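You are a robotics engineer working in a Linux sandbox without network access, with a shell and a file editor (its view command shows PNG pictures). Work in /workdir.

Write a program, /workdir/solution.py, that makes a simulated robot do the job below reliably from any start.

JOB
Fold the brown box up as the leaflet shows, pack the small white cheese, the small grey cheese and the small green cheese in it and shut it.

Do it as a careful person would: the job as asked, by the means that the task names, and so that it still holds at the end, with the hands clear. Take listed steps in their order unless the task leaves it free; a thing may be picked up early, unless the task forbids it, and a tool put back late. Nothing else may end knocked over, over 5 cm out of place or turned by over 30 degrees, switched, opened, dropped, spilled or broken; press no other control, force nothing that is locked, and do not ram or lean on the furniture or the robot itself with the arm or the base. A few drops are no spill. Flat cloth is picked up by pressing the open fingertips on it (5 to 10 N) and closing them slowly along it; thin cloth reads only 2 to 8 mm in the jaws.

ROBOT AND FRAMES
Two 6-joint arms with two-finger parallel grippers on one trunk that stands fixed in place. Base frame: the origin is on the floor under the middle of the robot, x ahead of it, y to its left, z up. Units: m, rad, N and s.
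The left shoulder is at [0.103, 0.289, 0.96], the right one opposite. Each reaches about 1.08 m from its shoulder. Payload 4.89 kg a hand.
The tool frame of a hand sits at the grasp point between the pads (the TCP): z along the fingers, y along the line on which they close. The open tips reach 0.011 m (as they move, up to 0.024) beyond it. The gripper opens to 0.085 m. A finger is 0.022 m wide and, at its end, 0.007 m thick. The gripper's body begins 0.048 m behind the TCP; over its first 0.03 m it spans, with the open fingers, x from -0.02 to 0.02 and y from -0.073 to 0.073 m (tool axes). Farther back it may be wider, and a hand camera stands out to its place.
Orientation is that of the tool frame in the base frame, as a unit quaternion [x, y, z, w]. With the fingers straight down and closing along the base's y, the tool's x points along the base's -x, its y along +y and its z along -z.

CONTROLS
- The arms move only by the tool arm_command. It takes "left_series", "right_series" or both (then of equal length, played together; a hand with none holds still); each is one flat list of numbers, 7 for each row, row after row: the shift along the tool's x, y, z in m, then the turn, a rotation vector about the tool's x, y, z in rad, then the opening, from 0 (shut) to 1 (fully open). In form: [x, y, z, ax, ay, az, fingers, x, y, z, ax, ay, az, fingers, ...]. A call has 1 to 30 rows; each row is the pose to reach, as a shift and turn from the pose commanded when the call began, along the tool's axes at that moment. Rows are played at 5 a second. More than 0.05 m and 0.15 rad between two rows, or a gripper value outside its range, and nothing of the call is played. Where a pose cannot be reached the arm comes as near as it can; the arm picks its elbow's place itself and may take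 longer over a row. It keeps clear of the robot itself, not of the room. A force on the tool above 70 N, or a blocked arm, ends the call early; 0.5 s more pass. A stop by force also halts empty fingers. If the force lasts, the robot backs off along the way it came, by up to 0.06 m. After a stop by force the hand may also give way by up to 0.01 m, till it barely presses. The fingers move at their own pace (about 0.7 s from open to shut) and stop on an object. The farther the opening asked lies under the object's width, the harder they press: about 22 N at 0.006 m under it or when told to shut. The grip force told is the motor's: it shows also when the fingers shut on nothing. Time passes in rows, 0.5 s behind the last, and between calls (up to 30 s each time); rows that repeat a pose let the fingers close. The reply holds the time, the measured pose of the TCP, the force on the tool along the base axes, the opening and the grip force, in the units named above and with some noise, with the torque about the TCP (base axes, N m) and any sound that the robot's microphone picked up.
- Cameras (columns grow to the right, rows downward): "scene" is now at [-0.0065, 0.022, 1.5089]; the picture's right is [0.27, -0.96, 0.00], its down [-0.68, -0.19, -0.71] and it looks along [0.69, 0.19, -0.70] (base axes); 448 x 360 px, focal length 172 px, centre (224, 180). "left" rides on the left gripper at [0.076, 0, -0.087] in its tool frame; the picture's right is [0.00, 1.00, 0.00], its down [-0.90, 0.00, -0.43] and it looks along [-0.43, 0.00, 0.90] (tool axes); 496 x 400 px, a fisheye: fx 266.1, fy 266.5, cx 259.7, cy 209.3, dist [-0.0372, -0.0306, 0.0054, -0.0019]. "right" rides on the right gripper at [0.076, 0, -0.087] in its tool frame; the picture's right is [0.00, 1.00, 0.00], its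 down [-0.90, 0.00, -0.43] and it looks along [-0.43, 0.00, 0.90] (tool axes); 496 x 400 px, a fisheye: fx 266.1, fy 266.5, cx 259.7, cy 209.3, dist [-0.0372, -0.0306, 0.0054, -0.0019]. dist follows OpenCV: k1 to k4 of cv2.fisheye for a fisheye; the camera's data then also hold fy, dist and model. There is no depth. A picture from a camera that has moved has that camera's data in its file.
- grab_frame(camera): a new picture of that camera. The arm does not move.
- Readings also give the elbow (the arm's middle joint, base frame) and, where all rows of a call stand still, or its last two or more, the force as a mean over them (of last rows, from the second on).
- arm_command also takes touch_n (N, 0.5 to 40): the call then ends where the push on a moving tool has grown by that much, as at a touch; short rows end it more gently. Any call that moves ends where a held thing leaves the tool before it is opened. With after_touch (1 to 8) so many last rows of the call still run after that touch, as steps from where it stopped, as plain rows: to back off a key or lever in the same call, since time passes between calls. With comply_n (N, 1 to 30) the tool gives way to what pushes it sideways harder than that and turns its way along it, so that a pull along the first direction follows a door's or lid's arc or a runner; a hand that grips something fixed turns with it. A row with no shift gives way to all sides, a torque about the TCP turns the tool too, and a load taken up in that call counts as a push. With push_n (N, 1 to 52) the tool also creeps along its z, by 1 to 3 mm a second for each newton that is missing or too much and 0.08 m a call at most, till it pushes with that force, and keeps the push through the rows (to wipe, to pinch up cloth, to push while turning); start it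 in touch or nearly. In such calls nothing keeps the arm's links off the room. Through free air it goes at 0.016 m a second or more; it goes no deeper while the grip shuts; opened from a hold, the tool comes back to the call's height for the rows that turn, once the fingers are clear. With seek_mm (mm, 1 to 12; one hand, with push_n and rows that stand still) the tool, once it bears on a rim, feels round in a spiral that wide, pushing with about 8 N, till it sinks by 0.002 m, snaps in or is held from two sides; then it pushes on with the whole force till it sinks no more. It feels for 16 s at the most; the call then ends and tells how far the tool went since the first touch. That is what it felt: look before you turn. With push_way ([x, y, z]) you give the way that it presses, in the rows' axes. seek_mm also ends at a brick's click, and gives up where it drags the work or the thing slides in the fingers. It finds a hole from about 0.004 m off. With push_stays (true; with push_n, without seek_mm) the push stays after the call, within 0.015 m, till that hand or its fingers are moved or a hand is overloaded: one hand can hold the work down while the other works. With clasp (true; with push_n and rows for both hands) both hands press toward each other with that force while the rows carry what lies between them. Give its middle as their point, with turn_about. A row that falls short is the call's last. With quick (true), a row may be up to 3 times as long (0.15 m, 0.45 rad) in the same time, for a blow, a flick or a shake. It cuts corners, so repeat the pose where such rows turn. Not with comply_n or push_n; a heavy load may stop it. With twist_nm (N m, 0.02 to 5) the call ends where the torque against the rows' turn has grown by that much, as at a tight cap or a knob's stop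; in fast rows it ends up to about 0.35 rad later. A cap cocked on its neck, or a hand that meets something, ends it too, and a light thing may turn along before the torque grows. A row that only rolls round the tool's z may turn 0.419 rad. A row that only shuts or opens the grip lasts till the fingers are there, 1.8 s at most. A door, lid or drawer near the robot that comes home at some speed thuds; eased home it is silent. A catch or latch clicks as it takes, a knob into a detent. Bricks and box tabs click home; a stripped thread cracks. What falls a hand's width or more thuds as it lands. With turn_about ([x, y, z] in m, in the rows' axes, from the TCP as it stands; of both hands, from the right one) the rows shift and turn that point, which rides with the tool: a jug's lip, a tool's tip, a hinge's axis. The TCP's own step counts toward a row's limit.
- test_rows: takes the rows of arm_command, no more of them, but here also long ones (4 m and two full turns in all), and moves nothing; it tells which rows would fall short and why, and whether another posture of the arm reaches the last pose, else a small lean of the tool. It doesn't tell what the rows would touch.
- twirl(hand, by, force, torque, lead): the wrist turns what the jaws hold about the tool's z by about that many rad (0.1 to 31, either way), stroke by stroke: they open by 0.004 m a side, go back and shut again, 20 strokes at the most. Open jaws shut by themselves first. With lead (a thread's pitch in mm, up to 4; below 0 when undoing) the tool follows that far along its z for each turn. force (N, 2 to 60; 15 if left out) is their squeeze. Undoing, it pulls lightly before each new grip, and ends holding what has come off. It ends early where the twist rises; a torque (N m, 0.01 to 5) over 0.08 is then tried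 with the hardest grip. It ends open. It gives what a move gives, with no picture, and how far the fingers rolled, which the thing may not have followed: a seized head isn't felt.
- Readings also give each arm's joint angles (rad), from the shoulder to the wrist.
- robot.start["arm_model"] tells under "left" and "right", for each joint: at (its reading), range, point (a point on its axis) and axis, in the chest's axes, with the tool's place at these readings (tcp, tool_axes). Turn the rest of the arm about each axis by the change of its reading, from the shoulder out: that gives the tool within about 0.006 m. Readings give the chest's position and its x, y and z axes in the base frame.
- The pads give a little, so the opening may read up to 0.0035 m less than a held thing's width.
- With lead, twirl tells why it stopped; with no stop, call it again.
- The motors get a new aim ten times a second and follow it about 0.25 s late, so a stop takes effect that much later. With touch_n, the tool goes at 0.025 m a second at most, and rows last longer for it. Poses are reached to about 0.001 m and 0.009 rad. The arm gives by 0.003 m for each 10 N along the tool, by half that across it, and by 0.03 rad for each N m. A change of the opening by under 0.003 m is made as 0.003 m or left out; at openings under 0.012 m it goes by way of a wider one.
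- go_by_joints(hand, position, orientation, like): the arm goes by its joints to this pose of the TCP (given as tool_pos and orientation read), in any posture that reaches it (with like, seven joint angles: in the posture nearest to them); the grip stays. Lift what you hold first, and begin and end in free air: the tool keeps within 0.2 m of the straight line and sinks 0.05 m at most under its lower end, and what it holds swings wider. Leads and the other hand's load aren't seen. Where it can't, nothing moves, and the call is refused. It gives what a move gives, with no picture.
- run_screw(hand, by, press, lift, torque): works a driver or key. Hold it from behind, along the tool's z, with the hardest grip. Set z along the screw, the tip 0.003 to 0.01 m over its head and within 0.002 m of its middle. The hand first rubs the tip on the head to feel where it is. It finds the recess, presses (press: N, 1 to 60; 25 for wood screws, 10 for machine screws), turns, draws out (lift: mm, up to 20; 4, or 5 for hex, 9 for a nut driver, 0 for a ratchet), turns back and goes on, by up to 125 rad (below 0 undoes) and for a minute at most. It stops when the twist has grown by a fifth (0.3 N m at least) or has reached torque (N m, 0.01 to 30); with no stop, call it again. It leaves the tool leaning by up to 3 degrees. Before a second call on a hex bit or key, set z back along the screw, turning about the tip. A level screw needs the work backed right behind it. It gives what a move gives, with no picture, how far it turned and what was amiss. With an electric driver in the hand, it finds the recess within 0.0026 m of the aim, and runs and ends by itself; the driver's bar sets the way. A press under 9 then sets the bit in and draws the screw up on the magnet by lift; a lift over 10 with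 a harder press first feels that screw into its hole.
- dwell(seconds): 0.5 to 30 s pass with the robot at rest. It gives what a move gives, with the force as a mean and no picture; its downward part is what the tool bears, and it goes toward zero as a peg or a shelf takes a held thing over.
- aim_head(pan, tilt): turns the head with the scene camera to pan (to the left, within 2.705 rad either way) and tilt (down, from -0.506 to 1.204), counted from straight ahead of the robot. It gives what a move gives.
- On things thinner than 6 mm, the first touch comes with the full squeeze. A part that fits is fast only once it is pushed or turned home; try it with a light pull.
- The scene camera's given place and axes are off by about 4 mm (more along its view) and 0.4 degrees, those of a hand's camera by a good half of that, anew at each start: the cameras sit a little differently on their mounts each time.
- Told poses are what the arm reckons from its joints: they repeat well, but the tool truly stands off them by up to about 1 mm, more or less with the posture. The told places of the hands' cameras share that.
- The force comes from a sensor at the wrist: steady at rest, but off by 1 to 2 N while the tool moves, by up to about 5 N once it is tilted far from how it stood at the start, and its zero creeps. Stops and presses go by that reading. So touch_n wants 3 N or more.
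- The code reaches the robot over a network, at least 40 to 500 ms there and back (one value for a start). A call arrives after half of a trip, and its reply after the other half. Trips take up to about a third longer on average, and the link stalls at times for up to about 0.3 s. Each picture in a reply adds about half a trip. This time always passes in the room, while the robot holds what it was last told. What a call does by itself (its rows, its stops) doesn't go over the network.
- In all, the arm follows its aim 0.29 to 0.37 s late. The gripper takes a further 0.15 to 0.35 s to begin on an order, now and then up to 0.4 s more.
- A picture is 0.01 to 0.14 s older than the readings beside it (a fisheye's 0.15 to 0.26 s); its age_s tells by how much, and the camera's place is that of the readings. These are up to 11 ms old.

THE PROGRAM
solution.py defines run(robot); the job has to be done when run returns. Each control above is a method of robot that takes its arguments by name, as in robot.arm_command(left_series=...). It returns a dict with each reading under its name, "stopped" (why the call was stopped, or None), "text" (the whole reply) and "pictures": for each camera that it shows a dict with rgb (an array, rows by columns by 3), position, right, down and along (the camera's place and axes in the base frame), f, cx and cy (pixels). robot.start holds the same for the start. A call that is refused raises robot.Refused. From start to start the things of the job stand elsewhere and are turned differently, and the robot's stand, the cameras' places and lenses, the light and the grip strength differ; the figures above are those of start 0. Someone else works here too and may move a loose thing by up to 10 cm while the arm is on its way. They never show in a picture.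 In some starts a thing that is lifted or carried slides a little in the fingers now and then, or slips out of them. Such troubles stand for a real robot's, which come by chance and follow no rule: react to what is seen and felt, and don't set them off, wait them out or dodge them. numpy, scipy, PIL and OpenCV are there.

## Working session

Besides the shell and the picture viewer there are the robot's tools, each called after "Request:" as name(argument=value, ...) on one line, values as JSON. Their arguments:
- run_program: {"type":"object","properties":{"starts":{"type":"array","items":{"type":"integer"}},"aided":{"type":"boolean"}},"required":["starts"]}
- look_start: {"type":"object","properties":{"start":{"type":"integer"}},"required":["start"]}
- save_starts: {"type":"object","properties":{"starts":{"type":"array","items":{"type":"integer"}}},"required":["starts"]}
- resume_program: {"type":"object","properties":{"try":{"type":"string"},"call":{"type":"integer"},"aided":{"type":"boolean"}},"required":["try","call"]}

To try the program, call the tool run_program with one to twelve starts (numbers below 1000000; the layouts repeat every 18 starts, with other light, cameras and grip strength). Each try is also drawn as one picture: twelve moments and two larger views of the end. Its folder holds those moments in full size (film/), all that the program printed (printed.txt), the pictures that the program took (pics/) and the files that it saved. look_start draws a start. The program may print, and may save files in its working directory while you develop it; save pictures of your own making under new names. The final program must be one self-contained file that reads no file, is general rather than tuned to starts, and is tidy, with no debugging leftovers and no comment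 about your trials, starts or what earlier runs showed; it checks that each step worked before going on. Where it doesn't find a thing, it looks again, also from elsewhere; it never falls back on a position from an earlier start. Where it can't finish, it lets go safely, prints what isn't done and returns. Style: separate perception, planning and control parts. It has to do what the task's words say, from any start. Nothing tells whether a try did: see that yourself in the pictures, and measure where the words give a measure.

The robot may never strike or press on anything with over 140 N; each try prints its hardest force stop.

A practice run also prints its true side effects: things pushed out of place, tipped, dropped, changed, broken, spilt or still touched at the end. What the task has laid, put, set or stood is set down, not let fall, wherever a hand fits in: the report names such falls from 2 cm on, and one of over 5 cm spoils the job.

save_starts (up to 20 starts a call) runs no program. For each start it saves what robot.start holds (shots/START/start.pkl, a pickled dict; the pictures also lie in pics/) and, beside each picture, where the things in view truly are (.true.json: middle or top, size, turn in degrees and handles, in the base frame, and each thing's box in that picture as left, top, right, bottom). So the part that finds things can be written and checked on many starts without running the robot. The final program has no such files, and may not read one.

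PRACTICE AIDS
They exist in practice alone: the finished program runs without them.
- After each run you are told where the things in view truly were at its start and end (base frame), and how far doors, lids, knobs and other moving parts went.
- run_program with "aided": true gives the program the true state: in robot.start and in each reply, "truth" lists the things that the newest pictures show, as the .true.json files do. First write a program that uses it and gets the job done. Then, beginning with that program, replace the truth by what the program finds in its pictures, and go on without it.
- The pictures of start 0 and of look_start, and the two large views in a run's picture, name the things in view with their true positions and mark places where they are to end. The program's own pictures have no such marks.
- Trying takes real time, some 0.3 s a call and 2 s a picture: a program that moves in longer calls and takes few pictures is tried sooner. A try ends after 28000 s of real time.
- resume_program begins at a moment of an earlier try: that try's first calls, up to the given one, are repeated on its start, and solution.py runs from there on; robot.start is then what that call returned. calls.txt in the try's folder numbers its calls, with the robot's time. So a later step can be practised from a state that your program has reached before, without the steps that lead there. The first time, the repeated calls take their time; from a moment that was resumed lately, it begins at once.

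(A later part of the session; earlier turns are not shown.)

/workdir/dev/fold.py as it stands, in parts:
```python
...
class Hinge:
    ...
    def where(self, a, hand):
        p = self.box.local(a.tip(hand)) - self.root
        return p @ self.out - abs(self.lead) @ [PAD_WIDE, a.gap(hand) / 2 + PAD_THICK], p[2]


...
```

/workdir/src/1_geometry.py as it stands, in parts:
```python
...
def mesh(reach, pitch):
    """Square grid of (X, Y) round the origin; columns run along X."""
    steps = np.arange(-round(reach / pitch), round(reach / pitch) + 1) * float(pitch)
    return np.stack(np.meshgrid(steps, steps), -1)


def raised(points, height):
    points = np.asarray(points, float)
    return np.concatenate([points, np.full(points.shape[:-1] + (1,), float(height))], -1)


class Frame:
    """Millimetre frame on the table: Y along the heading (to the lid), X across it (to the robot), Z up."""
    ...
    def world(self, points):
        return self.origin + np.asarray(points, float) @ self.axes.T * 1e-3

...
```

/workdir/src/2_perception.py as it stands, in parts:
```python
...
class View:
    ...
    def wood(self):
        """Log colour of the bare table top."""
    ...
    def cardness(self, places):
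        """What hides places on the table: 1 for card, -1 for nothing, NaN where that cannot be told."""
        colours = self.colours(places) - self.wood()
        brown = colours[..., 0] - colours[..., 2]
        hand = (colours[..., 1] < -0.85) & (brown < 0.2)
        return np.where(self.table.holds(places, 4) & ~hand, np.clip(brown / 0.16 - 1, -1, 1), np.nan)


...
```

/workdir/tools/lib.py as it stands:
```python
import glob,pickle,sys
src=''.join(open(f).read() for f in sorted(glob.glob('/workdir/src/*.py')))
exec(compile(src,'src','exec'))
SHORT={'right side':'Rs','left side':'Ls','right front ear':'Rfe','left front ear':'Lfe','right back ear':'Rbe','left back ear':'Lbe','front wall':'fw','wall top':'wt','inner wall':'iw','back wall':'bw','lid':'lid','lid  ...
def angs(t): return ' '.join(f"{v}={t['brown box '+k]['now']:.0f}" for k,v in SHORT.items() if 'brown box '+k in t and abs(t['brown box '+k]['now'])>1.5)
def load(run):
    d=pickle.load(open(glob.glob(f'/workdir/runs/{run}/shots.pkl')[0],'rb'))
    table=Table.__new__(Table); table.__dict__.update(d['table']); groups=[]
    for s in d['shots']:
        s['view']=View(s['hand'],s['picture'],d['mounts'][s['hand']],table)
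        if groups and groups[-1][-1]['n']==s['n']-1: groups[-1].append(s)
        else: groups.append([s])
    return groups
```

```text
truly, at the end (base frame, m): brown box middle [0.739, -0.093, 0.741], turned 179.0 degrees; brown box wall top middle [0.741, -0.014, 0.791], turned to 85.7 degrees (shut 90.0, open 0.0); brown box lid flap middle [0.74, -0.023, 0.77], turned to 86.8 degrees (shut 90.0, open 0.0); brown box front wall middle [0.741, -0.011, 0.766], turned to 89.4 degrees (shut 90.0, open 0.0); brown box inner wall middle [0.741, -0.018, 0.767], turned to 93.5 degrees (shut 90.0, open 0.0); brown box right front ear middle [0.683, -0.013, 0.766], turned to 89.6 degrees (shut 90.0, open 0.0); brown box lid middle [0.739, -0.1, 0.79], turned to 92.8 degrees (shut 90.0, open 0.0); brown box back wall middle [0.737, -0.176, 0.766], turned to 87.4 degrees (shut 90.0, open 0.0); brown box right back ear middle [0.678, -0.17, 0.766], turned to 89.4 degrees (shut 90.0, open 0.0); brown box right lid wing middle [0.656, -0.095, 0.771], turned to 87.9 degrees (shut 90.0, open 0.0); brown box right side middle [0.652, -0.091, 0.766], turned to 89.3 degrees (shut 90.0, open 0.0); brown box left side middle [0.826, -0.095, 0.766], turned to 89.3 degrees (shut 90.0, open 0.0); box leaflet middle [1.061, -0.102, 0.873], turned -83.0 degrees
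truly, parts that move: brown box right back ear turns from 90 (shut) to 0 (open) degrees: 0 at the start, -7.6 to 160.2 on the way, 89.4 at the end; brown box right side turns from 90 (shut) to 0 (open) degrees: 0 at the start, 0 to 138.3 on the way, 89.3 at the end; brown box inner wall turns from 90 (shut) to 0 (open) degrees: 0 at the start, 0 to 127.8 on the way, 93.5 at the end; brown box right front ear turns from 90 (shut) to 0 (open) degrees: -0 at the start, -7.7 to 146.3 on the way, 89.6 at the end; brown box wall top turns from 90 (shut) to 0 (open) degrees: -0 at the start, -0 to 90.3 on the way, 85.7 at the end; brown box right lid wing turns from 90 (shut) to 0 (open) degrees: 0 at the start, 0 to 151.9 on the way, 87.9 at the end; brown box front wall turns from 90 (shut) to 0 (open) degrees: -0 at the start, -0.2 to 91.1 on the way, 89.4 at the end; brown box back wall turns from 90 (shut) to 0 (open) degrees: -0 at the start, -1.2 to 90.6 on the way, 87.4 at the end
done Rs=89 Rfe=90 Lfe=90 Rbe=89 fw=89 wt=86 iw=94 bw=87 lid=93 flap=87 Rw=88

start 12: the program ran to its end; ended at 608 s after 272 calls; force stops 0; side effects: none; picture: runs/038_start12/film.png
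truly, at the start (base frame, m): brown box middle [0.759, -0.224, 0.741], turned -153.0 degrees; small white cheese middle [0.862, 0.153, 0.749], turned -6.0 degrees; brown box inside top [0.76, -0.225, 0.743], turned -153.0 degrees; small grey cheese middle [0.715, 0.098, 0.749], turned 90.0 degrees; small green cheese middle [0.944, 0.041, 0.749], turned -74.0 degrees; brown box right back ear middle [0.709, -0.368, 0.741], turned to 0.0 degrees (shut 90.0, open 0.0); brown box right side middle [0.66, -0.275, 0.741], turned to 0.0 degrees (shut 90.0, open 0.0); brown box right lid wing middle [0.766, -0.457, 0.741], turned to 0.0 degrees (shut 90.0, open 0.0); brown box back wall middle [0.808, -0.318, 0.741], turned to -0.0 degrees (shut 90.0, open 0.0); brown box right front ear middle [0.611, -0.179, 0.741], turned to -0.0 degrees (shut 90.0, open 0.0); brown box lid middle [0.854, -0.408, 0.741], turned to 0.0 degrees (shut 90.0, open 0.0); brown box inner wall middle [0.685, -0.08, 0.741], turned to 0.0 degrees (shut 90.0, open 0.0); brown box front wall middle [0.71, -0.129, 0.741], turned to -0.0 degrees (shut 90.0, open 0.0); brown box wall top middle [0.697, -0.104, 0.741], turned to -0.0 degrees (shut 90.0, open 0.0); brown box lid flap middle [0.898, -0.493, 0.741], turned to 0.0 degrees (shut 90.0, open 0.0); brown box left front ear middle [0.808, -0.077, 0.741], turned to -0.0 degrees (shut 90.0, open 0.0)
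truly, at the end (base frame, m): brown box middle [0.739, -0.095, 0.741], turned 180.0 degrees; brown box wall top middle [0.74, -0.016, 0.791], turned to 77.2 degrees (shut 90.0, open 0.0); brown box lid flap middle [0.74, -0.024, 0.773], turned to 87.9 degrees (shut 90.0, open 0.0); brown box inner wall middle [0.74, -0.02, 0.768], turned to 101.7 degrees (shut 90.0, open 0.0); brown box front wall middle [0.74, -0.013, 0.766], turned to 89.6 degrees (shut 90.0, open 0.0); brown box right front ear middle [0.682, -0.016, 0.766], turned to 89.6 degrees (shut 90.0, open 0.0); brown box lid middle [0.739, -0.102, 0.792], turned to 91.6 degrees (shut 90.0, open 0.0); brown box back wall middle [0.739, -0.177, 0.766], turned to 87.3 degrees (shut 90.0, open 0.0); brown box right lid wing middle [0.656, -0.098, 0.773], turned to 87.7 degrees (shut 90.0, open 0.0); brown box right side middle [0.652, -0.094, 0.766], turned to 89.1 degrees (shut 90.0, open 0.0); brown box left side middle [0.826, -0.095, 0.766], turned to 89.1 degrees (shut 90.0, open 0.0); box leaflet middle [1.106, -0.335, 0.873], turned -89.0 degrees
truly, parts that move: brown box right back ear turns from 90 (shut) to 0 (open) degrees: 0 at the start, -8.1 to 160.7 on the way, 89.4 at the end; brown box right side turns from 90 (shut) to 0 (open) degrees: 0 at the start, 0 to 138.5 on the way, 89.1 at the end; brown box right lid wing turns from 90 (shut) to 0 (open) degrees: 0 at the start, 0 to 150.6 on the way, 87.7 at the end; brown box back wall turns from 90 (shut) to 0 (open) degrees: -0 at the start, -1.1 to 90.6 on the way, 87.3 at the end; brown box right front ear turns from 90 (shut) to 0 (open) degrees: -0 at the start, -8.1 to 146.2 on the way, 89.6 at the end; brown box lid turns from 90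 (shut) to 0 (open) degrees: 0 at the start, -0.3 to 91.6 on the way, 91.6 at the end; brown box inner wall turns from 90 (shut) to 0 (open) degrees: 0 at the start, 0 to 127.8 on the way, 101.7 at the end; brown box front wall turns from 90 (shut) to 0 (open) degrees: -0 at the start, -0.2 to 90.6 on the way, 89.6 at the end
done Rs=89 Rfe=90 Lfe=90 Rbe=89 fw=90 wt=77 iw=102 bw=87 lid=92 flap=88 Rw=88

start 15: the program ran to its end; ended at 736 s after 373 calls; force stops 0; side effects: none; picture: runs/038_start15/film.png
truly, at the start (base frame, m): brown box middle [0.804, -0.12, 0.741], turned -177.0 degrees; small white cheese middle [0.674, 0.124, 0.749], turned 28.0 degrees; brown box inside top [0.804, -0.122, 0.743], turned -177.0 degrees; small grey cheese middle [0.87, 0.156, 0.749], turned -146.0 degrees; small green cheese middle [0.993, 0.048, 0.749], turned 13.0 degrees; brown box right side middle [0.693, -0.126, 0.741], turned to 0.0 degrees (shut 90.0, open 0.0); brown box right back ear middle [0.698, -0.232, 0.741], turned to 0.0 degrees (shut 90.0, open 0.0); brown box right front ear middle [0.688, -0.019, 0.741], turned to -0.0 degrees (shut 90.0, open 0.0); brown box right lid wing middle [0.714, -0.336, 0.741], turned to 0.0 degrees (shut 90.0, open 0.0); brown box back wall middle [0.809, -0.227, 0.741], turned to -0.0 degrees (shut 90.0, open 0.0); brown box front wall middle [0.799, -0.014, 0.741], turned to -0.0 degrees (shut 90.0, open 0.0); brown box lid middle [0.814, -0.327, 0.741], turned to 0.0 degrees (shut 90.0, open 0.0); brown box wall top middle [0.797, 0.014, 0.741], turned to -0.0 degrees (shut 90.0, open 0.0); brown box inner wall middle [0.796, 0.041, 0.741], turned to 0.0 degrees (shut 90.0, open 0.0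)
truly, at the end (base frame, m): brown box middle [0.744, -0.132, 0.741], turned -177.0 degrees; brown box inside top [0.744, -0.134, 0.743], turned -177.0 degrees; brown box wall top middle [0.74, -0.054, 0.791], turned to 86.5 degrees (shut 90.0, open 0.0); brown box front wall middle [0.74, -0.05, 0.766], turned to 89.4 degrees (shut 90.0, open 0.0); brown box inner wall middle [0.74, -0.058, 0.767], turned to 92.8 degrees (shut 90.0, open 0.0); brown box lid flap middle [0.741, -0.062, 0.768], turned to 86.1 degrees (shut 90.0, open 0.0); brown box right front ear middle [0.683, -0.057, 0.766], turned to 89.6 degrees (shut 90.0, open 0.0); brown box lid middle [0.745, -0.139, 0.789], turned to 93.5 degrees (shut 90.0, open 0.0); brown box back wall middle [0.749, -0.215, 0.766], turned to 87.5 degrees (shut 90.0, open 0.0); brown box right lid wing middle [0.662, -0.141, 0.77], turned to 87.8 degrees (shut 90.0, open 0.0); brown box right side middle [0.658, -0.137, 0.766], turned to 89.4 degrees (shut 90.0, open 0.0); brown box left lid wing middle [0.827, -0.132, 0.77], turned to 87.8 degrees (shut 90.0, open 0.0); brown box left side middle [0.831, -0.128, 0.766], turned to 89.4 degrees (shut 90.0, open 0.0); box leaflet middle [1.038, -0.352, 0.873], turned -96.0 degrees
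truly, parts that move: brown box right side turns from 90 (shut) to 0 (open) degrees: 0 at the start, 0 to 138.7 on the way, 89.4 at the end; brown box right back ear turns from 90 (shut) to 0 (open) degrees: 0 at the start, -8.5 to 162.1 on the way, 89.4 at the end; brown box right front ear turns from 90 (shut) to 0 (open) degrees: -0 at the start, -8.5 to 146.3 on the way, 89.6 at the end; brown box right lid wing turns from 90 (shut) to 0 (open) degrees: 0 at the start, 0 to 150.9 on the way, 87.8 at the end; brown box back wall turns from 90 (shut) to 0 (open) degrees: -0 at the start, -1.2 to 90.5 on the way, 87.5 at the end; brown box front wall turns from 90 (shut) to 0 (open) degrees: -0 at the start, -0.1 to 90.6 on the way, 89.4 at the end; brown box lid turns from 90 (shut) to 0 (open) degrees: 0 at the start, -0.3 to 93.5 on the way, 93.5 at the end; brown box wall top turns from 90 (shut) to 0 (open) degrees: -0 at the start, -0 to 90.8 on the way, 86.5 at the end
shift_cheese: the jaws closed on nothing
done Rs=89 Rfe=90 Lfe=90 Rbe=89 fw=89 wt=86 iw=93 bw=88 lid=94 flap=86 Rw=88

start 17: the program ran to its end; ended at 60 s after 45 calls; force stops 0; side effects: none; picture: runs/038_start17/film.png
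truly, at the start (base frame, m): brown box middle [0.743, -0.251, 0.741], turned -158.0 degrees; small white cheese middle [0.713, 0.155, 0.749], turned -177.0 degrees; brown box inside top [0.743, -0.252, 0.743], turned -158.0 degrees; small grey cheese middle [0.759, 0.043, 0.749], turned 146.0 degrees; small green cheese middle [0.614, 0.053, 0.749], turned 106.0 degrees; brown box right back ear middle [0.68, -0.39, 0.741], turned to 0.0 degrees (shut 90.0, open 0.0); brown box right side middle [0.64, -0.292, 0.741], turned to 0.0 degrees (shut 90.0, open 0.0); brown box right lid wing middle [0.729, -0.483, 0.741], turned to 0.0 degrees (shut 90.0, open 0.0); brown box back wall middle [0.783, -0.349, 0.741], turned to -0.0 degrees (shut 90.0, open 0.0); brown box lid middle [0.821, -0.442, 0.741], turned to 0.0 degrees (shut 90.0, open 0.0); brown box right front ear middle [0.599, -0.193, 0.741], turned to -0.0 degrees (shut 90.0, open 0.0); brown box left back ear middle [0.885, -0.307, 0.741], turned to 0.0 degrees (shut 90.0, open 0.0); brown box front wall middle [0.703, -0.152, 0.741], turned to -0.0 degrees (shut 90.0, open 0.0); brown box lid flap middle [0.857, -0.532, 0.741], turned to 0.0 degrees (shut 90.0, open 0.0); brown box left lid wing middle [0.916, -0.407, 0.741], turned to 0.0 degrees (shut 90.0, open 0.0); brown box left side middle [0.846, -0.209, 0.741], turned to 0.0 degrees (shut 90.0, open 0.0)
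truly, at the end (base frame, m): brown box middle [0.743, -0.251, 0.741], turned -158.0 degrees; small white cheese middle [0.713, 0.155, 0.749], turned -177.0 degrees; brown box inside top [0.743, -0.252, 0.743], turned -158.0 degrees; small grey cheese middle [0.808, 0.171, 0.749], turned 156.0 degrees; small green cheese middle [0.647, 0.23, 0.749], turned 121.0 degrees; brown box front wall middle [0.703, -0.152, 0.741], turned to -0.0 degrees (shut 90.0, open 0.0); brown box wall top middle [0.692, -0.126, 0.741], turned to -0.0 degrees (shut 90.0, open 0.0); brown box lid middle [0.821, -0.442, 0.741], turned to 0.0 degrees (shut 90.0, open 0.0); brown box inner wall middle [0.682, -0.101, 0.741], turned to 0.0 degrees (shut 90.0, open 0.0); brown box right lid wing middle [0.729, -0.483, 0.741], turned to 0.0 degrees (shut 90.0, open 0.0); brown box right front ear middle [0.599, -0.193, 0.741], turned to -0.0 degrees (shut 90.0, open 0.0); brown box back wall middle [0.783, -0.349, 0.741], turned to -0.0 degrees (shut 90.0, open 0.0); brown box lid flap middle [0.857, -0.532, 0.741], turned to 0.0 degrees (shut 90.0, open 0.0); brown box left lid wing middle [0.916, -0.407, 0.741], turned to 0.0 degrees (shut 90.0, open 0.0); brown box left front ear middle [0.805, -0.109, 0.741], turned to -0.0 degrees (shut 90.0, open 0.0); brown box right back ear middle [0.68, -0.39, 0.741], turned to 0.0 degrees (shut 90.0, open 0.0)
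truly, parts that move: brown box right back ear turns from 90 (shut) to 0 (open) degrees: 0 at the start, 0 to 0 on the way, 0 at the end; brown box right side turns from 90 (shut) to 0 (open) degrees: 0 at the start, 0 to 0 on the way, 0 at the end; brown box right lid wing turns from 90 (shut) to 0 (open) degrees: 0 at the start, 0 to 0 on the way, 0 at the end; brown box back wall turns from 90 (shut) to 0 (open) degrees: -0 at the start, -0 to -0 on the way, -0 at the end; brown box lid turns from 90 (shut) to 0 (open) degrees: 0 at the start, 0 to 0 on the way, 0 at the end; brown box right front ear turns from 90 (shut) to 0 (open) degrees: -0 at the start, -0 to -0 on the way, -0 at the end; brown box left back ear turns from 90 (shut) to 0 (open) degrees: 0 at the start, 0 to 0 on the way, 0 at the end; brown box front wall turns from 90 (shut) to 0 (open) degrees: -0 at the start, -0 to -0 on the way, -0 at the end
lay_out: the box is not to be seen
FAILED at 1 lay the blank out
```

```bash
cd /workdir; cut -c1-140 runs/038_start9/log.txt | sed 's/ |  B.*//' | sed -n 7,42p; echo; cut -c1-150 runs/038_start17/log.txt | grep -vE 'grip_|carry_'
```

```text
== 1 lay the blank out (after call 6, real 18)
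#7 14.8 shift_cheese:1128 |R(171.4 397.3 239.8) F(0 0 -0) g85/0.2
#8 17.8 aim_at_cheese:1115 |L(-164.1 -153.6 101.3) F(0 -0 2) g85/0.0
  CHEESE white (0.971 0.034) true [0.976, 0.031, 0.749] err (-4.7 2.7)
#10 20.2 grip_cheese:987 |L(-166.4 -154.3 33.1) F(0 1 2) g76/0.1
#11 22.1 grip_cheese:988 touch_n=4 |L(-166.3 -154.0 13.9) F(0 0 2) g76/0.0
#12 24.2 grip_cheese:991 |L(-168.2 -153.7 8.9) F(0 0 2) g57/0.1
#13 26.1 grip_cheese:991 |L(-168.4 -153.6 8.4) F(0 0 2) g54/0.0
#14 27.8 grip_cheese:991 |L(-168.7 -153.6 7.7) F(0 0 2) g51/0.1
#15 29.6 grip_cheese:991 |L(-168.7 -153.7 7.8) F(0 0 2) g51/6.2
#16 32.1 carry_cheese:1004 |L(-45.7 -251.3 31.6) F(-0 0 2) g48/0.0
    >> stopped in row 6 (left hand): the held thing left the tool; the commanded pose is now the measured one
#17 33.4 carry_cheese:1004 |L(-24.4 -268.5 31.3) F(0 0 1) g48/0.0
!! shift_cheese: the cheese slipped out of the jaws
#18 35.3 withdraw:765 |L(5.9 -270.6 135.3) F(0 0 1) g48/0.0
#19 38.3 find_cheeses:1082 |L(174.8 -241.2 241.0) F(0 0 1) g85/0.0 |R(78.5 147.5 239.5) F(0 0 -1) g85/0.1
  CHEESE white (0.606 -0.189) true [0.969, 0.042, 0.749] err (-363.3 -230.7)
#22 42.4 shift_cheese:1128 |R(171.2 396.9 240.2) F(0 -0 0) g85/0.0
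#23 46.2 aim_at_cheese:1115 |L(135.5 149.0 100.5) F(0 0 1) g85/0.1
  CHEESE white (0.601 -0.172) true [0.969, 0.042, 0.749] err (-367.8 -214.2)
#25 49.2 grip_cheese:987 |L(143.4 134.8 32.0) F(0 -0 1) g76/0.0
#26 51.2 grip_cheese:988 touch_n=4 |L(143.6 134.9 13.5) F(0 -0 1) g76/0.1
#27 53.3 grip_cheese:991 |L(142.7 135.5 8.2) F(0 -0 1) g57/0.1
#28 55.1 grip_cheese:991 |L(142.6 135.5 7.6) F(0 -0 1) g54/0.0
#29 56.9 grip_cheese:991 |L(142.5 135.6 7.0) F(0 -0 1) g51/0.1
#30 58.7 grip_cheese:991 |L(142.4 135.6 6.5) F(0 -0 1) g48/0.1
!! shift_cheese: the jaws closed on nothing
#31 60.4 withdraw:765 |L(155.9 126.0 115.3) F(0 0 0) g48/0.0
#32 64.0 find_cheeses:1082 |L(175.6 -240.4 239.7) F(0 1 0) g85/0.1 |R(78.0 147.6 240.1) F(0 0 -0) g85/0.0
  CHEESE white (0.608 -0.184) true [0.969, 0.042, 0.749] err (-360.9 -226.4)
#35 68.2 shift_cheese:1128 |R(170.9 396.8 240.0) F(-0 -1 -0) g85/0.0
#36 72.0 aim_at_cheese:1115 |L(133.3 144.6 98.7) F(0 -1 0) g85/0.1
  CHEESE white (0.601 -0.171) true [0.969, 0.042, 0.749] err (-367.8 -213.1)
#38 74.4 grip_cheese:987 |L(142.4 133.0 30.7) F(0 -0 2) g76/0.0
#39 76.3 grip_cheese:988 touch_n=4 |L(142.4 133.4 11.7) F(1 -0 1) g76/0.1
#40 78.5 grip_cheese:991 |L(141.5 133.9 6.4) F(0 0 1) g57/0.0

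== 0 find the box and the cheeses (after call 0, real 0)
#1 2.4 find_things:1056 |L(90.3 -300.0 240.6) F(1 -0 -0) g85/0.0 |R(90.1 100.5 239.8) F(1 -0 0) g85/0.0 |  B(7.0 150.6) 22.0
#4 4.8 find_things:1060 |L(-50.3 -270.2 239.7) F(1 -0 0) g85/0.0 |R(-49.8 70.0 240.0) F(-0 -1 -0) g85/0.0 |  B(7.0 150.6) 22.0
  CHEESE green (0.613 0.050) true [0.614, 0.053, 0.749] err (-0.7 -2.9)
  CHEESE grey (0.760 0.040) true [0.759, 0.043, 0.749] err (0.9 -2.7)
  CHEESE white (0.713 0.153) true [0.713, 0.155, 0.749] err (0.2 -2.1)
== 1 lay the blank out (after call 6, real 18)
#7 11.1 shift_cheese:1128 |R(284.2 66.7 239.8) F(-0 0 -0) g85/0.1 |  B(4.1 -3.1) 0.0
#8 13.6 aim_at_cheese:1115 |L(12.1 -331.7 100.0) F(1 -1 0) g85/0.0 |  B(4.1 -3.2) 0.0
  CHEESE green (0.612 0.051) true [0.614, 0.053, 0.749] err (-1.5 -2.3)
    >> stopped in row 3 (left hand): the held thing left the tool; the commanded pose is now the measured one
#21 31.8 shift_cheese:1128 |R(283.7 66.6 239.7) F(-1 -0 0) g85/0.1 |  B(4.1 -3.1) 0.0
#22 34.1 aim_at_cheese:1115 |L(-119.8 -266.6 99.5) F(0 -1 -0) g85/0.0 |  B(4.1 -3.2) 0.0
  CHEESE grey (0.759 0.040) true [0.759, 0.043, 0.749] err (-0.2 -2.8)
#34 52.4 locate_box:1093 |L(20.8 -122.2 214.6) F(0 -0 0) g85/0.1 |R(20.4 199.6 215.5) F(-0 -0 1) g85/0.1 |  B(4.1 -3.1) 0.0
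  FIT False before B(4.1 -3.1) 0.0 after - 
#37 54.5 locate_box:1093 |L(20.3 -121.1 214.6) F(-0 -0 0) g85/0.1 |R(20.1 199.4 215.5) F(-1 -1 1) g85/0.1 |  B(0.1 -3.1) 0.0
  FIT False before B(0.1 -3.1) 0.0 after - 
#40 56.7 locate_box:1093 |L(20.2 -121.0 214.5) F(-0 -0 -0) g85/0.1 |R(20.1 199.4 215.4) F(-1 -1 1) g85/0.0 |  B(0.1 -3.1) 0.0
  FIT False before B(0.1 -3.1) 0.0 after - 
#43 59.4 locate_box:1093 |L(20.3 -121.1 214.5) F(-0 -1 0) g85/0.0 |R(20.1 199.4 215.4) F(-0 -1 1) g85/0.0 |  B(0.1 -3.1) 0.0
  FIT False before B(0.1 -3.1) 0.0 after - 
!! lay_out: the box is not to be seen
!! FAILED at 1 lay the blank out
```

```bash
cd /workdir && awk '/^== 7/,/^== 8/' runs/038_start4/log.txt | sed 's/Rs=.*iw=[0-9]*//' | cut -c1-150; awk '/^== 9/,0' runs/038_start4/log.txt | sed 's/Rs=.*iw=[0-9]*//;s/Lw=.*B(/B(/' | cut -c1-170 | head -24; for r in runs/038*; do echo $r $(awk '/^== 7/,/^== 8/' $r/log.txt | grep -E 'SEEN' | sed 's/Rs=.*iw=[0-9]*//'); done
```

```text
== 7 raise the back wall (after call 200, real 835)
#201 418.4 raise_back:948 |L(-0.5 -77.4 26.3) F(-0 0 0) g30/0.0 |R(1.0 345.8 103.5) F(-1 -0 -2) g0/31.0 |  flap=48 B(0.6 0.7) -0.1
#202 420.7 raise_back:949 |L(-0.6 -77.6 25.5) F(0 -0 0) g10/29.1 |  flap=48 B(0.6 0.9) -0.1
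#203 423.9 raise_back:953 |R(0.4 190.2 165.5) F(-1 1 -2) g0/32.1 |  lid=51 flap=59 Rw=88 Lw=87 B(1.1 0.7) -0.0
#204 425.9 raise_back:956 |R(0.6 288.9 80.6) F(-0 -0 -2) g0/32.1 |  lid=23 flap=50 Rw=88 Lw=87 B(0.6 1.0) -0.0
#205 429.7 raise_back:957 |R(-0.7 35.5 158.3) F(0 0 -0) g0/31.6 |  lid=56 flap=48 Rw=88 Lw=87 B(0.4 0.7) -0.0
#206 433.5 raise_back:958 seconds=3 |  lid=56 flap=48 Rw=88 Lw=87 B(0.6 1.0) -0.0
#207 436.6 raise_back:959 |R(0.4 292.4 99.8) F(-0 -1 -2) g0/31.0 |  lid=28 flap=48 B(0.6 1.0) -0.0
#208 438.8 raise_back:960 |L(-1.0 -77.5 27.3) F(-0 0 0) g40/0.0 |  lid=28 flap=48 B(0.6 0.7) -0.0
#209 440.1 raise_back:961 |L(-1.0 -77.8 112.4) F(-0 0 -1) g40/0.0 |  lid=28 flap=48 Rw=88 Lw=87 B(0.6 0.7) -0.0
#210 442.2 locate_box:1093 |L(20.6 -119.7 214.9) F(0 0 0) g85/0.0 |  bw=30 lid=28 flap=48 Rw=88 Lw=87 B(0.6 0.7) -0.0
  FIT False before B(0.6 0.7) -0.0 after B(1.0 -0.2) -0.4 
  SEEN {'back wall': 40} true  bw=30 lid=28 flap=48 Rw=88 Lw=87
== 8 pack the cheeses (after call 211, real 897)
== 9 shut the box (after call 253, real 1024)
#254 522.5 shut_lid:967 |L(-0.2 -109.3 103.3) F(0 -1 -1) g85/0.0 |R(0.4 258.8 64.1) F(-1 -0 -2) g85/0.0 |  lid=28 flap=48 Rw=88 B(0.7 -0.4) -0.4
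#255 524.0 shut_lid:968 |L(0.3 -92.7 25.7) F(0 -2 -1) g85/0.2 |  lid=28 flap=48 Rw=88 B(0.9 -0.1) -0.4
#256 526.4 shut_lid:969 |R(-0.8 72.7 111.9) F(-1 1 0) g85/0.3 | Rfe=90 Lfe=90 Lbe=95 fw=90 wt=78 iw=101 bw=68 lid=58 flap=48 Rw=88 B(1.3 -0.1) -0.4
#257 528.0 shut_lid:971 |R(-4.9 63.5 100.4) F(-0 1 -2) g86/0.1 | Rfe=90 Lfe=90 Rbe=94 Lbe=95 fw=90 wt=78 iw=101 bw=73 lid=57 Rw=89 B(0.3 -1.8) -0.4
    >> stopped in row 4 (right hand): the force on the tool passed its limit at 85 N (the readings are from after the stop); the commanded pose is now the measured one
!! shut_lid: stopped in row 4 (right hand): the force on the tool passed its limit at 85 N (the readings are from after the stop); the commanded pose is now the measured 
#258 529.7 withdraw:765 |L(-0.1 -136.9 122.9) F(0 -1 -1) g85/0.1 | Lfe=90 Rbe=93 Lbe=94 fw=90 wt=78 iw=101 bw=74 lid=56 flap=48 Rw=88 B(0.3 -1.1) -0.4
#259 531.2 withdraw:765 |R(-3.4 114.9 192.9) F(-1 -0 -2) g85/0.3 | Rfe=90 Lfe=90 Lbe=94 fw=90 wt=78 iw=101 bw=43 lid=33 flap=48 Rw=88 B(0.3 -1.1) -0.4
#260 535.6 locate_box:1093 |L(19.9 -119.9 215.2) F(-0 -0 0) g85/0.1 |R(19.1 200.2 215.4) F(-0 -1 1) g85/0.0 | Rfe=90 Lfe=90 Rbe=93 fw=90 wt=78 iw=101 bw=35 lid=30 flap=48
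  FIT False before B(0.3 -1.1) -0.4 after B(1.1 -0.4) -0.5 
  SEEN {'back wall': 45, 'lid': 20, 'flap': 50} true Rfe=90 Lfe=90 Rbe=93 fw=90 wt=78 iw=101 bw=35 lid=30 flap=48 Rw=88 Lw=87
#263 540.3 shut_lid:967 |L(-0.3 -108.8 103.8) F(0 -1 -1) g85/0.0 |R(-0.6 260.8 65.4) F(-0 -0 -2) g85/0.1 |  lid=18 flap=48 Rw=88 B(1.5 -0.4) -0.5
#264 541.8 shut_lid:968 |L(0.1 -92.7 25.9) F(0 -2 -1) g85/0.0 |  lid=18 flap=47 Rw=88 B(1.5 -0.2) -0.5
#265 544.2 shut_lid:969 |R(0.1 72.9 113.4) F(-0 1 1) g85/0.0 | Rfe=90 Lfe=90 Lbe=140 fw=90 wt=78 iw=101 bw=8 lid=103 flap=-106 Rw=97 B(2.1 -1.4) -0.5
#266 546.1 shut_lid:971 |R(-0.4 54.7 72.8) F(3 9 22) g86/2.4 | Rfe=90 Lfe=90 Lbe=164 fw=90 wt=78 iw=101 bw=2 lid=127 flap=-121 Rw=102 B(1.1 -0.7) -0.5
#267 548.7 shut_lid:973 |L(-0.6 -90.8 107.7) F(0 -1 -1) g85/0.0 | Lfe=90 Rbe=163 Lbe=164 fw=90 wt=78 iw=101 bw=2 lid=127 flap=-121 Rw=103 B(1.1 -1.7) -0.5
#268 549.8 shut_lid:976 |L(-0.0 -87.9 92.0) F(0 -1 -1) g85/0.0 |R(-0.8 53.4 72.6) F(4 7 26) g86/3.5 | Rfe=90 Lfe=90 Lbe=164 fw=90 wt=78 iw=101 bw=2 lid=127 flap=-121 Rw=1
#269 551.2 shut_lid:976 |L(-0.3 -86.0 79.9) F(0 -1 -0) g85/0.1 |R(-1.1 51.7 72.0) F(2 4 30) g86/2.9 | Rfe=90 Lfe=90 Lbe=164 fw=90 wt=78 iw=101 bw=3 lid=127 flap=-121 Rw=1
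#270 552.5 shut_lid:976 |L(0.1 -79.7 77.8) F(-0 -1 -1) g85/0.1 |R(-1.2 51.4 72.0) F(2 3 29) g86/3.2 | Rfe=90 Lfe=90 Lbe=164 fw=90 wt=78 iw=101 bw=3 lid=127 flap=-121 Rw=1
#271 553.6 shut_lid:976 |L(-0.4 -72.8 77.7) F(0 -0 -0) g85/0.1 |R(-1.2 51.3 71.9) F(3 4 30) g86/3.1 | Rfe=90 Lfe=90 Lbe=163 fw=90 wt=78 iw=101 bw=3 lid=127 flap=-121 Rw=1
#272 554.8 shut_lid:976 |L(-0.2 -76.7 65.4) F(0 -1 -0) g85/0.1 |R(-1.3 49.2 70.5) F(3 1 37) g86/4.2 | Rfe=90 Lfe=90 Lbe=164 fw=90 wt=78 iw=101 bw=5 lid=127 flap=-121 Rw=1
#273 556.0 shut_lid:976 |L(-0.0 -79.4 56.0) F(0 -0 0) g85/0.0 |R(-1.5 47.6 69.7) F(5 -2 42) g87/4.5 | Rfe=90 Lfe=90 Lbe=164 fw=90 wt=78 iw=101 bw=6 lid=127 flap=-121 Rw=1
#274 557.5 shut_lid:977 |R(-1.8 45.1 68.2) F(5 -7 50) g87/5.5 | Rfe=90 Lfe=90 Lbe=164 fw=90 wt=78 iw=101 bw=9 lid=127 flap=-121 Rw=106 B(0.1 -2.4) -0.5
runs/038_start1 SEEN {'back wall': 35} true bw=31 lid=27 flap=48 Rw=91 Lw=87
runs/038_start10 SEEN {'back wall': 35} true bw=32 lid=24 flap=48 Rw=88 Lw=87
runs/038_start12 SEEN {'back wall': 35} true bw=32 lid=26 flap=49 Rw=88 Lw=87
runs/038_start15 SEEN {'back wall': 35} true bw=31 lid=26 flap=48 Rw=87 Lw=87
runs/038_start17
runs/038_start2 SEEN {'back wall': 35} true bw=31 lid=25 flap=48 Rw=91 Lw=87
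runs/038_start3 SEEN {'back wall': 35} true bw=33 lid=24 flap=48 Rw=86 Lw=88
runs/038_start4 SEEN {'back wall': 40} true bw=30 lid=28 flap=48 Rw=88 Lw=87
runs/038_start5 SEEN {'back wall': 35} true bw=31 lid=26 flap=48 Rw=90 Lw=88
runs/038_start6 SEEN {'back wall': 35} true bw=31 lid=27 flap=49 Rw=88 Lw=87
runs/038_start7 SEEN {'back wall': 35} true bw=32 lid=25 flap=49 Rw=91 Lw=88
runs/038_start9
```

```bash
cd /workdir && for r in runs/038* runs/037_start{0,8,13}; do echo $r; awk '/^== 9/,0' $r/log.txt | grep -E 'shut_lid:(969|971|964|966)' | head -2 | sed 's/|L([^|]*//;s/Rs=[0-9]* //;s/Ls=[0-9]* //;s/[RL]fe=[0-9]* //g;s/fw=.*iw=[0-9]*//;s/shut_lid:[0-9]*//' | cut -c1-130; done 2>/dev/null | grep -v '^$'; awk '/^== 7/,/^== 8/' runs/034_start14/log.txt 2>/dev/null | head -3; grep -n "def raise_back" -A28 dev/e6.py dev/fold.py | head -50
```

```text
runs/038_start1
#235 473.9  |R(0.7 74.1 111.8) F(-1 -1 2) g85/0.3 | Lbe=95  bw=70 lid=55 flap=47 Rw=91 Lw=87 B(2.4 0.8) -0.2
#236 475.5  |R(1.1 50.0 61.9) F(0 -0 2) g85/0.0 | Rbe=92 Lbe=92  bw=91 lid=63 flap=47 Lw=87 B(2.8 0.8) -0.2
runs/038_start10
#260 522.5  |R(-0.0 73.0 111.0) F(1 -1 2) g85/0.1 | Lbe=94  bw=76 lid=50 flap=48 Rw=88 Lw=87 B(2.4 1.9) 0.4
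#261 524.2  |R(-0.0 49.7 61.4) F(1 -0 2) g85/0.1 | Rbe=93 Lbe=94  bw=91 lid=63 flap=48 Lw=87 B(2.5 1.3) 0.4
runs/038_start12
#255 574.0  |R(-0.2 73.3 112.3) F(0 -0 0) g85/0.5 | Lbe=94  bw=73 lid=52 flap=49 Rw=88 Lw=87 B(0.9 0.3) 0.2
#256 575.9  |R(-0.2 49.2 62.3) F(-1 1 -0) g85/0.0 | Rbe=93 Lbe=94  bw=91 lid=62 flap=49 Lw=87 B(0.9 -0.0) 0.2
runs/038_start15
#296 595.0  |R(-0.5 73.2 111.8) F(1 -1 3) g85/0.1 | Lbe=93  bw=71 lid=54 flap=48 Rw=87 Lw=87 B(1.5 0.6) -0.2
#297 596.7  |R(0.1 49.3 62.0) F(-1 -0 2) g85/0.0 | Rbe=91 Lbe=91  bw=90 lid=64 flap=48 Lw=87 B(1.2 0.6) -0.2
runs/038_start17
runs/038_start2
#255 481.5  |R(2.0 72.8 111.2) F(1 1 1) g85/0.0 | Lbe=94  bw=73 lid=52 flap=48 Rw=91 Lw=87 B(2.4 0.1) -0.1
#256 483.1  |R(2.3 49.3 60.8) F(0 3 1) g85/0.0 | Rbe=92 Lbe=94  bw=91 lid=63 flap=48 Rw=91 B(2.4 -0.6) -0.1
runs/038_start3
#289 525.5  |R(-0.7 74.0 113.9) F(-1 -0 1) g85/0.1 | Lbe=92  bw=75 lid=48 flap=48 Rw=86 Lw=88 B(0.5 1.4) 0.1
#290 527.0  |R(-1.4 50.1 64.9) F(-0 1 1) g85/0.1 | Rbe=93 Lbe=92  bw=91 lid=61 flap=48 Lw=88 B(0.8 0.4) 0.1
runs/038_start4
#256 526.4  |R(-0.8 72.7 111.9) F(-1 1 0) g85/0.3 | Lbe=95  bw=68 lid=58 flap=48 Rw=88 Lw=87 B(1.3 -0.1) -0.4
#257 528.0  |R(-4.9 63.5 100.4) F(-0 1 -2) g86/0.1 | Rbe=94 Lbe=95  bw=73 lid=57 Rw=89 Lw=88 B(0.3 -1.8) -0.4
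runs/038_start5
#351 653.2  |R(0.5 73.4 112.5) F(2 1 0) g85/0.0 | Lbe=92  bw=71 lid=54 flap=48 Rw=90 Lw=88 B(1.1 0.3) 0.4
#352 654.9  |R(-0.2 49.5 62.2) F(1 2 -1) g85/0.2 | Rbe=94 Lbe=92  bw=91 lid=63 flap=48 Lw=88 B(1.1 0.3) 0.4
runs/038_start6
#256 581.4  |R(1.4 72.9 111.6) F(0 1 2) g85/0.0 | Rbe=94  bw=70 lid=56 flap=49 Rw=88 Lw=87 B(1.0 0.5) 0.4
#257 583.4  |R(1.9 49.5 61.1) F(-0 2 2) g85/0.0 | Rbe=93 Lbe=93  bw=91 lid=63 flap=49 Rw=87 B(1.0 0.2) 0.4
runs/038_start7
#246 546.2  |R(-1.8 73.2 111.0) F(-1 -1 -0) g85/0.0 | Lbe=93  bw=74 lid=52 flap=49 Rw=91 Lw=88 B(0.8 0.3) -0.3
#247 548.1  |R(-2.0 49.8 60.5) F(-1 1 -0) g85/0.0 | Rbe=95 Lbe=93  bw=91 lid=64 flap=49 Lw=88 B(0.4 -0.7) -0.3
runs/038_start9
runs/037_start0
#293 579.7  |R(1.1 73.1 112.3) F(-0 -0 0) g85/0.8 | Lbe=93  bw=74 lid=51 flap=48 Rw=90 Lw=87 B(1.9 1.7) -0.0
#294 581.3  |R(1.4 48.3 62.3) F(0 1 0) g85/0.4 | Rbe=94 Lbe=93  bw=91 lid=63 flap=48 Lw=87 B(1.9 1.0) -0.0
runs/037_start8
#317 630.0  | Rbe=93 Lbe=93  bw=73 lid=53 flap=48 Rw=89 Lw=90 B(2.4 1.1) -0.3
#318 631.6  | Rbe=92 Lbe=92  bw=91 lid=63 flap=48 Rw=89 Lw=90 B(2.4 0.8) -0.3
runs/037_start13
#309 580.5  |R(1.2 72.9 112.6) F(-1 -0 3) g85/0.0 | Rbe=93  bw=72 lid=54 flap=48 Rw=87 Lw=85 B(1.0 0.6) 0.2
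#310 582.2  |R(1.2 49.4 62.7) F(-1 0 2) g85/0.0 | Rbe=92 Lbe=92  bw=91 lid=63 flap=48 Rw=87 B(1.0 0.3) 0.2
dev/e6.py:1:def raise_back(a,box):
dev/e6.py-2-    h='right'
dev/e6.py-3-    hinge=Hinge(box,(0,82),(0,1),(0,1,0))
dev/e6.py-4-    P=lambda p,t: hinge.pose(p[0],max(p[1],1.5),t)
dev/e6.py-5-    a.move({h:[P((245,80),35),P((245,20),35),P((225,1.5),35),P((206,1.5),35)]}); a.log('under',[h])
dev/e6.py-6-    a.move({h:[P(205*ray(t),35) for t in (8,16,24,32)]}); a.log('32',[h])
dev/e6.py-7-    a.move({h:[P(r*ray(t),35) for t,r in ((41,203),(50,201),(60,199))]}); a.log('60',[h])
dev/e6.py-8-    a.move({h:[P(r*ray(t),45) for t,r in ((48,205),(36,210),(24,215),(16,225))]}); a.log('down',[h])
dev/e6.py-9-    a.move({h:[P(172*ray(t),np.interp(t,[50,90],[45,15])) for t in (14,26,38,50,62)]}); a.log('62',[h])
dev/e6.py-10-    a.move({h:[P(172*ray(t),np.interp(t,[50,90],[45,15])) for t in (76,90)]}); a.log('90',[h])
dev/e6.py-11-    Q=lambda t,r=124: P([0,51]+r*ray(90+t)+SKIN*ray(t),15)
dev/e6.py-12-    a.move({h:[Q(12),Q(28)]}); a.log('lid 28',[h]); a.dwell(3)
dev/e6.py-13-    a.move({h:[Q(10),Q(0)]+[P(174*ray(t),np.interp(t,[50,90],[45,15])) for t in (75,60,45,35)]}); a.log('back',[h])
dev/e6.py-14-    a.hold_still('left',4,gap=40); let_go(a,'left')
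dev/e6.py-15-def shut(a,box):
dev/e6.py-16-    h='right'
dev/e6.py-17-    hinge=Hinge(box,(0,82),(0,1),(0,1,0))
dev/e6.py-18-    P=lambda p,tilt=0: hinge.pose(p[0],p[1],tilt)
dev/e6.py-19-    Q=lambda t,r=125: P([0,51]+r*ray(90+t)+SKIN*ray(t),15+max(0,t-30)/4)
dev/e6.py-20-    B=lambda Y,z,t=33: box.pose((0,Y,z),lean(0,-t),(0,-1,0),85,at=(-PAD_WIDE,0))
dev/e6.py-21-    a.move({'left':[B(-100,110),B(-100,32),B(-83,32)]}) 
dev/e6.py-22-    a.move({h:[P(174*ray(t),np.interp(t,[50,90],[45,15])) for t in (50,62,76,90)]+[Q(15),Q(30)]}); a.log('30',[h])
dev/e6.py-23-    a.move({h:[Q(42),Q(54),Q(66)]}); a.log('66',[h])
dev/e6.py-24-    def C(psi,f,t,over=0,r=24):
dev/e6.py-25-        p=np.array([82,51])+152*ray(psi)+r*ray(psi+f)+(SKIN-over)*ray(psi+f-90)
dev/e6.py-26-        return B(p[0],p[1],t)
dev/e6.py-27-    a.move({'left':[B(-115,40),B(-115,110),C(156,53,33,-10),C(158,55,33)]}); a.log('taken over')
dev/e6.py-28-    R=lambda Y,z: box.pose((0,Y,z),lean(0,8),(0,1,0),85,at=(-PAD_WIDE,0))
dev/e6.py-29-    a.move({h:[a.shifted(h,(0,0,15)),R(100,110),R(100,40),R(83,40)]}); a.log('behind')
```

```bash
cd /workdir && cat > /tmp/t.py <<'E'
exec(open('/workdir/tools/lib.py').read())
def sheet(items,out,cols=3):
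    ims=[cv2.cvtColor(np.ascontiguousarray(i),cv2.COLOR_RGB2BGR) for i in items]
    while len(ims)%cols: ims.append(np.zeros_like(ims[0]))
    cv2.imwrite(out,np.vstack([np.hstack(ims[k:k+cols]) for k in range(0,len(ims),cols)]))
g9={s['n']:s for g in load('038_start9') for s in g}; g17={s['n']:s for g in load('038_start17') for s in g}
def cm(s):
    box=Frame(*s['box']); c=s['view'].cardness(box.world(raised(mesh(400,2),0)))
    im=np.where(np.isnan(c)[...,None],[0,0,120],np.nan_to_num(c)[...,None]*127+128).astype(np.uint8)
    return cv2.resize(im,(496,400))
sheet([g9[20]['picture']['rgb'],g9[21]['picture']['rgb'],g9[24]['picture']['rgb'],g17[35]['picture']['rgb'],g17[36]['picture']['rgb'],cm(g17[35]),cm(g17[36]),g17[2]['picture']['rgb'],g17[3]['picture']['rgb']],'/workdir/view/a.png')
print(g17[35]['view'].table.__dict__, g17[35]['view'].wood(), g17[36]['view'].wood(),g17[3]['view'].wood())
print(g9[20]['view'].table.__dict__)
E
python3 /tmp/t.py
```

```text
{'front': np.float64(0.5879999999999999), 'left': np.float64(0.3474), 'right': np.float64(-0.6483)} [5.1340227 4.986804  4.7680054] [4.9678574 4.8010697 4.5622783] [5.3108244 5.179058  5.008519 ]
{'front': np.float64(0.5879999999999999), 'left': np.float64(0.5019), 'right': np.float64(-0.6473)}
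```

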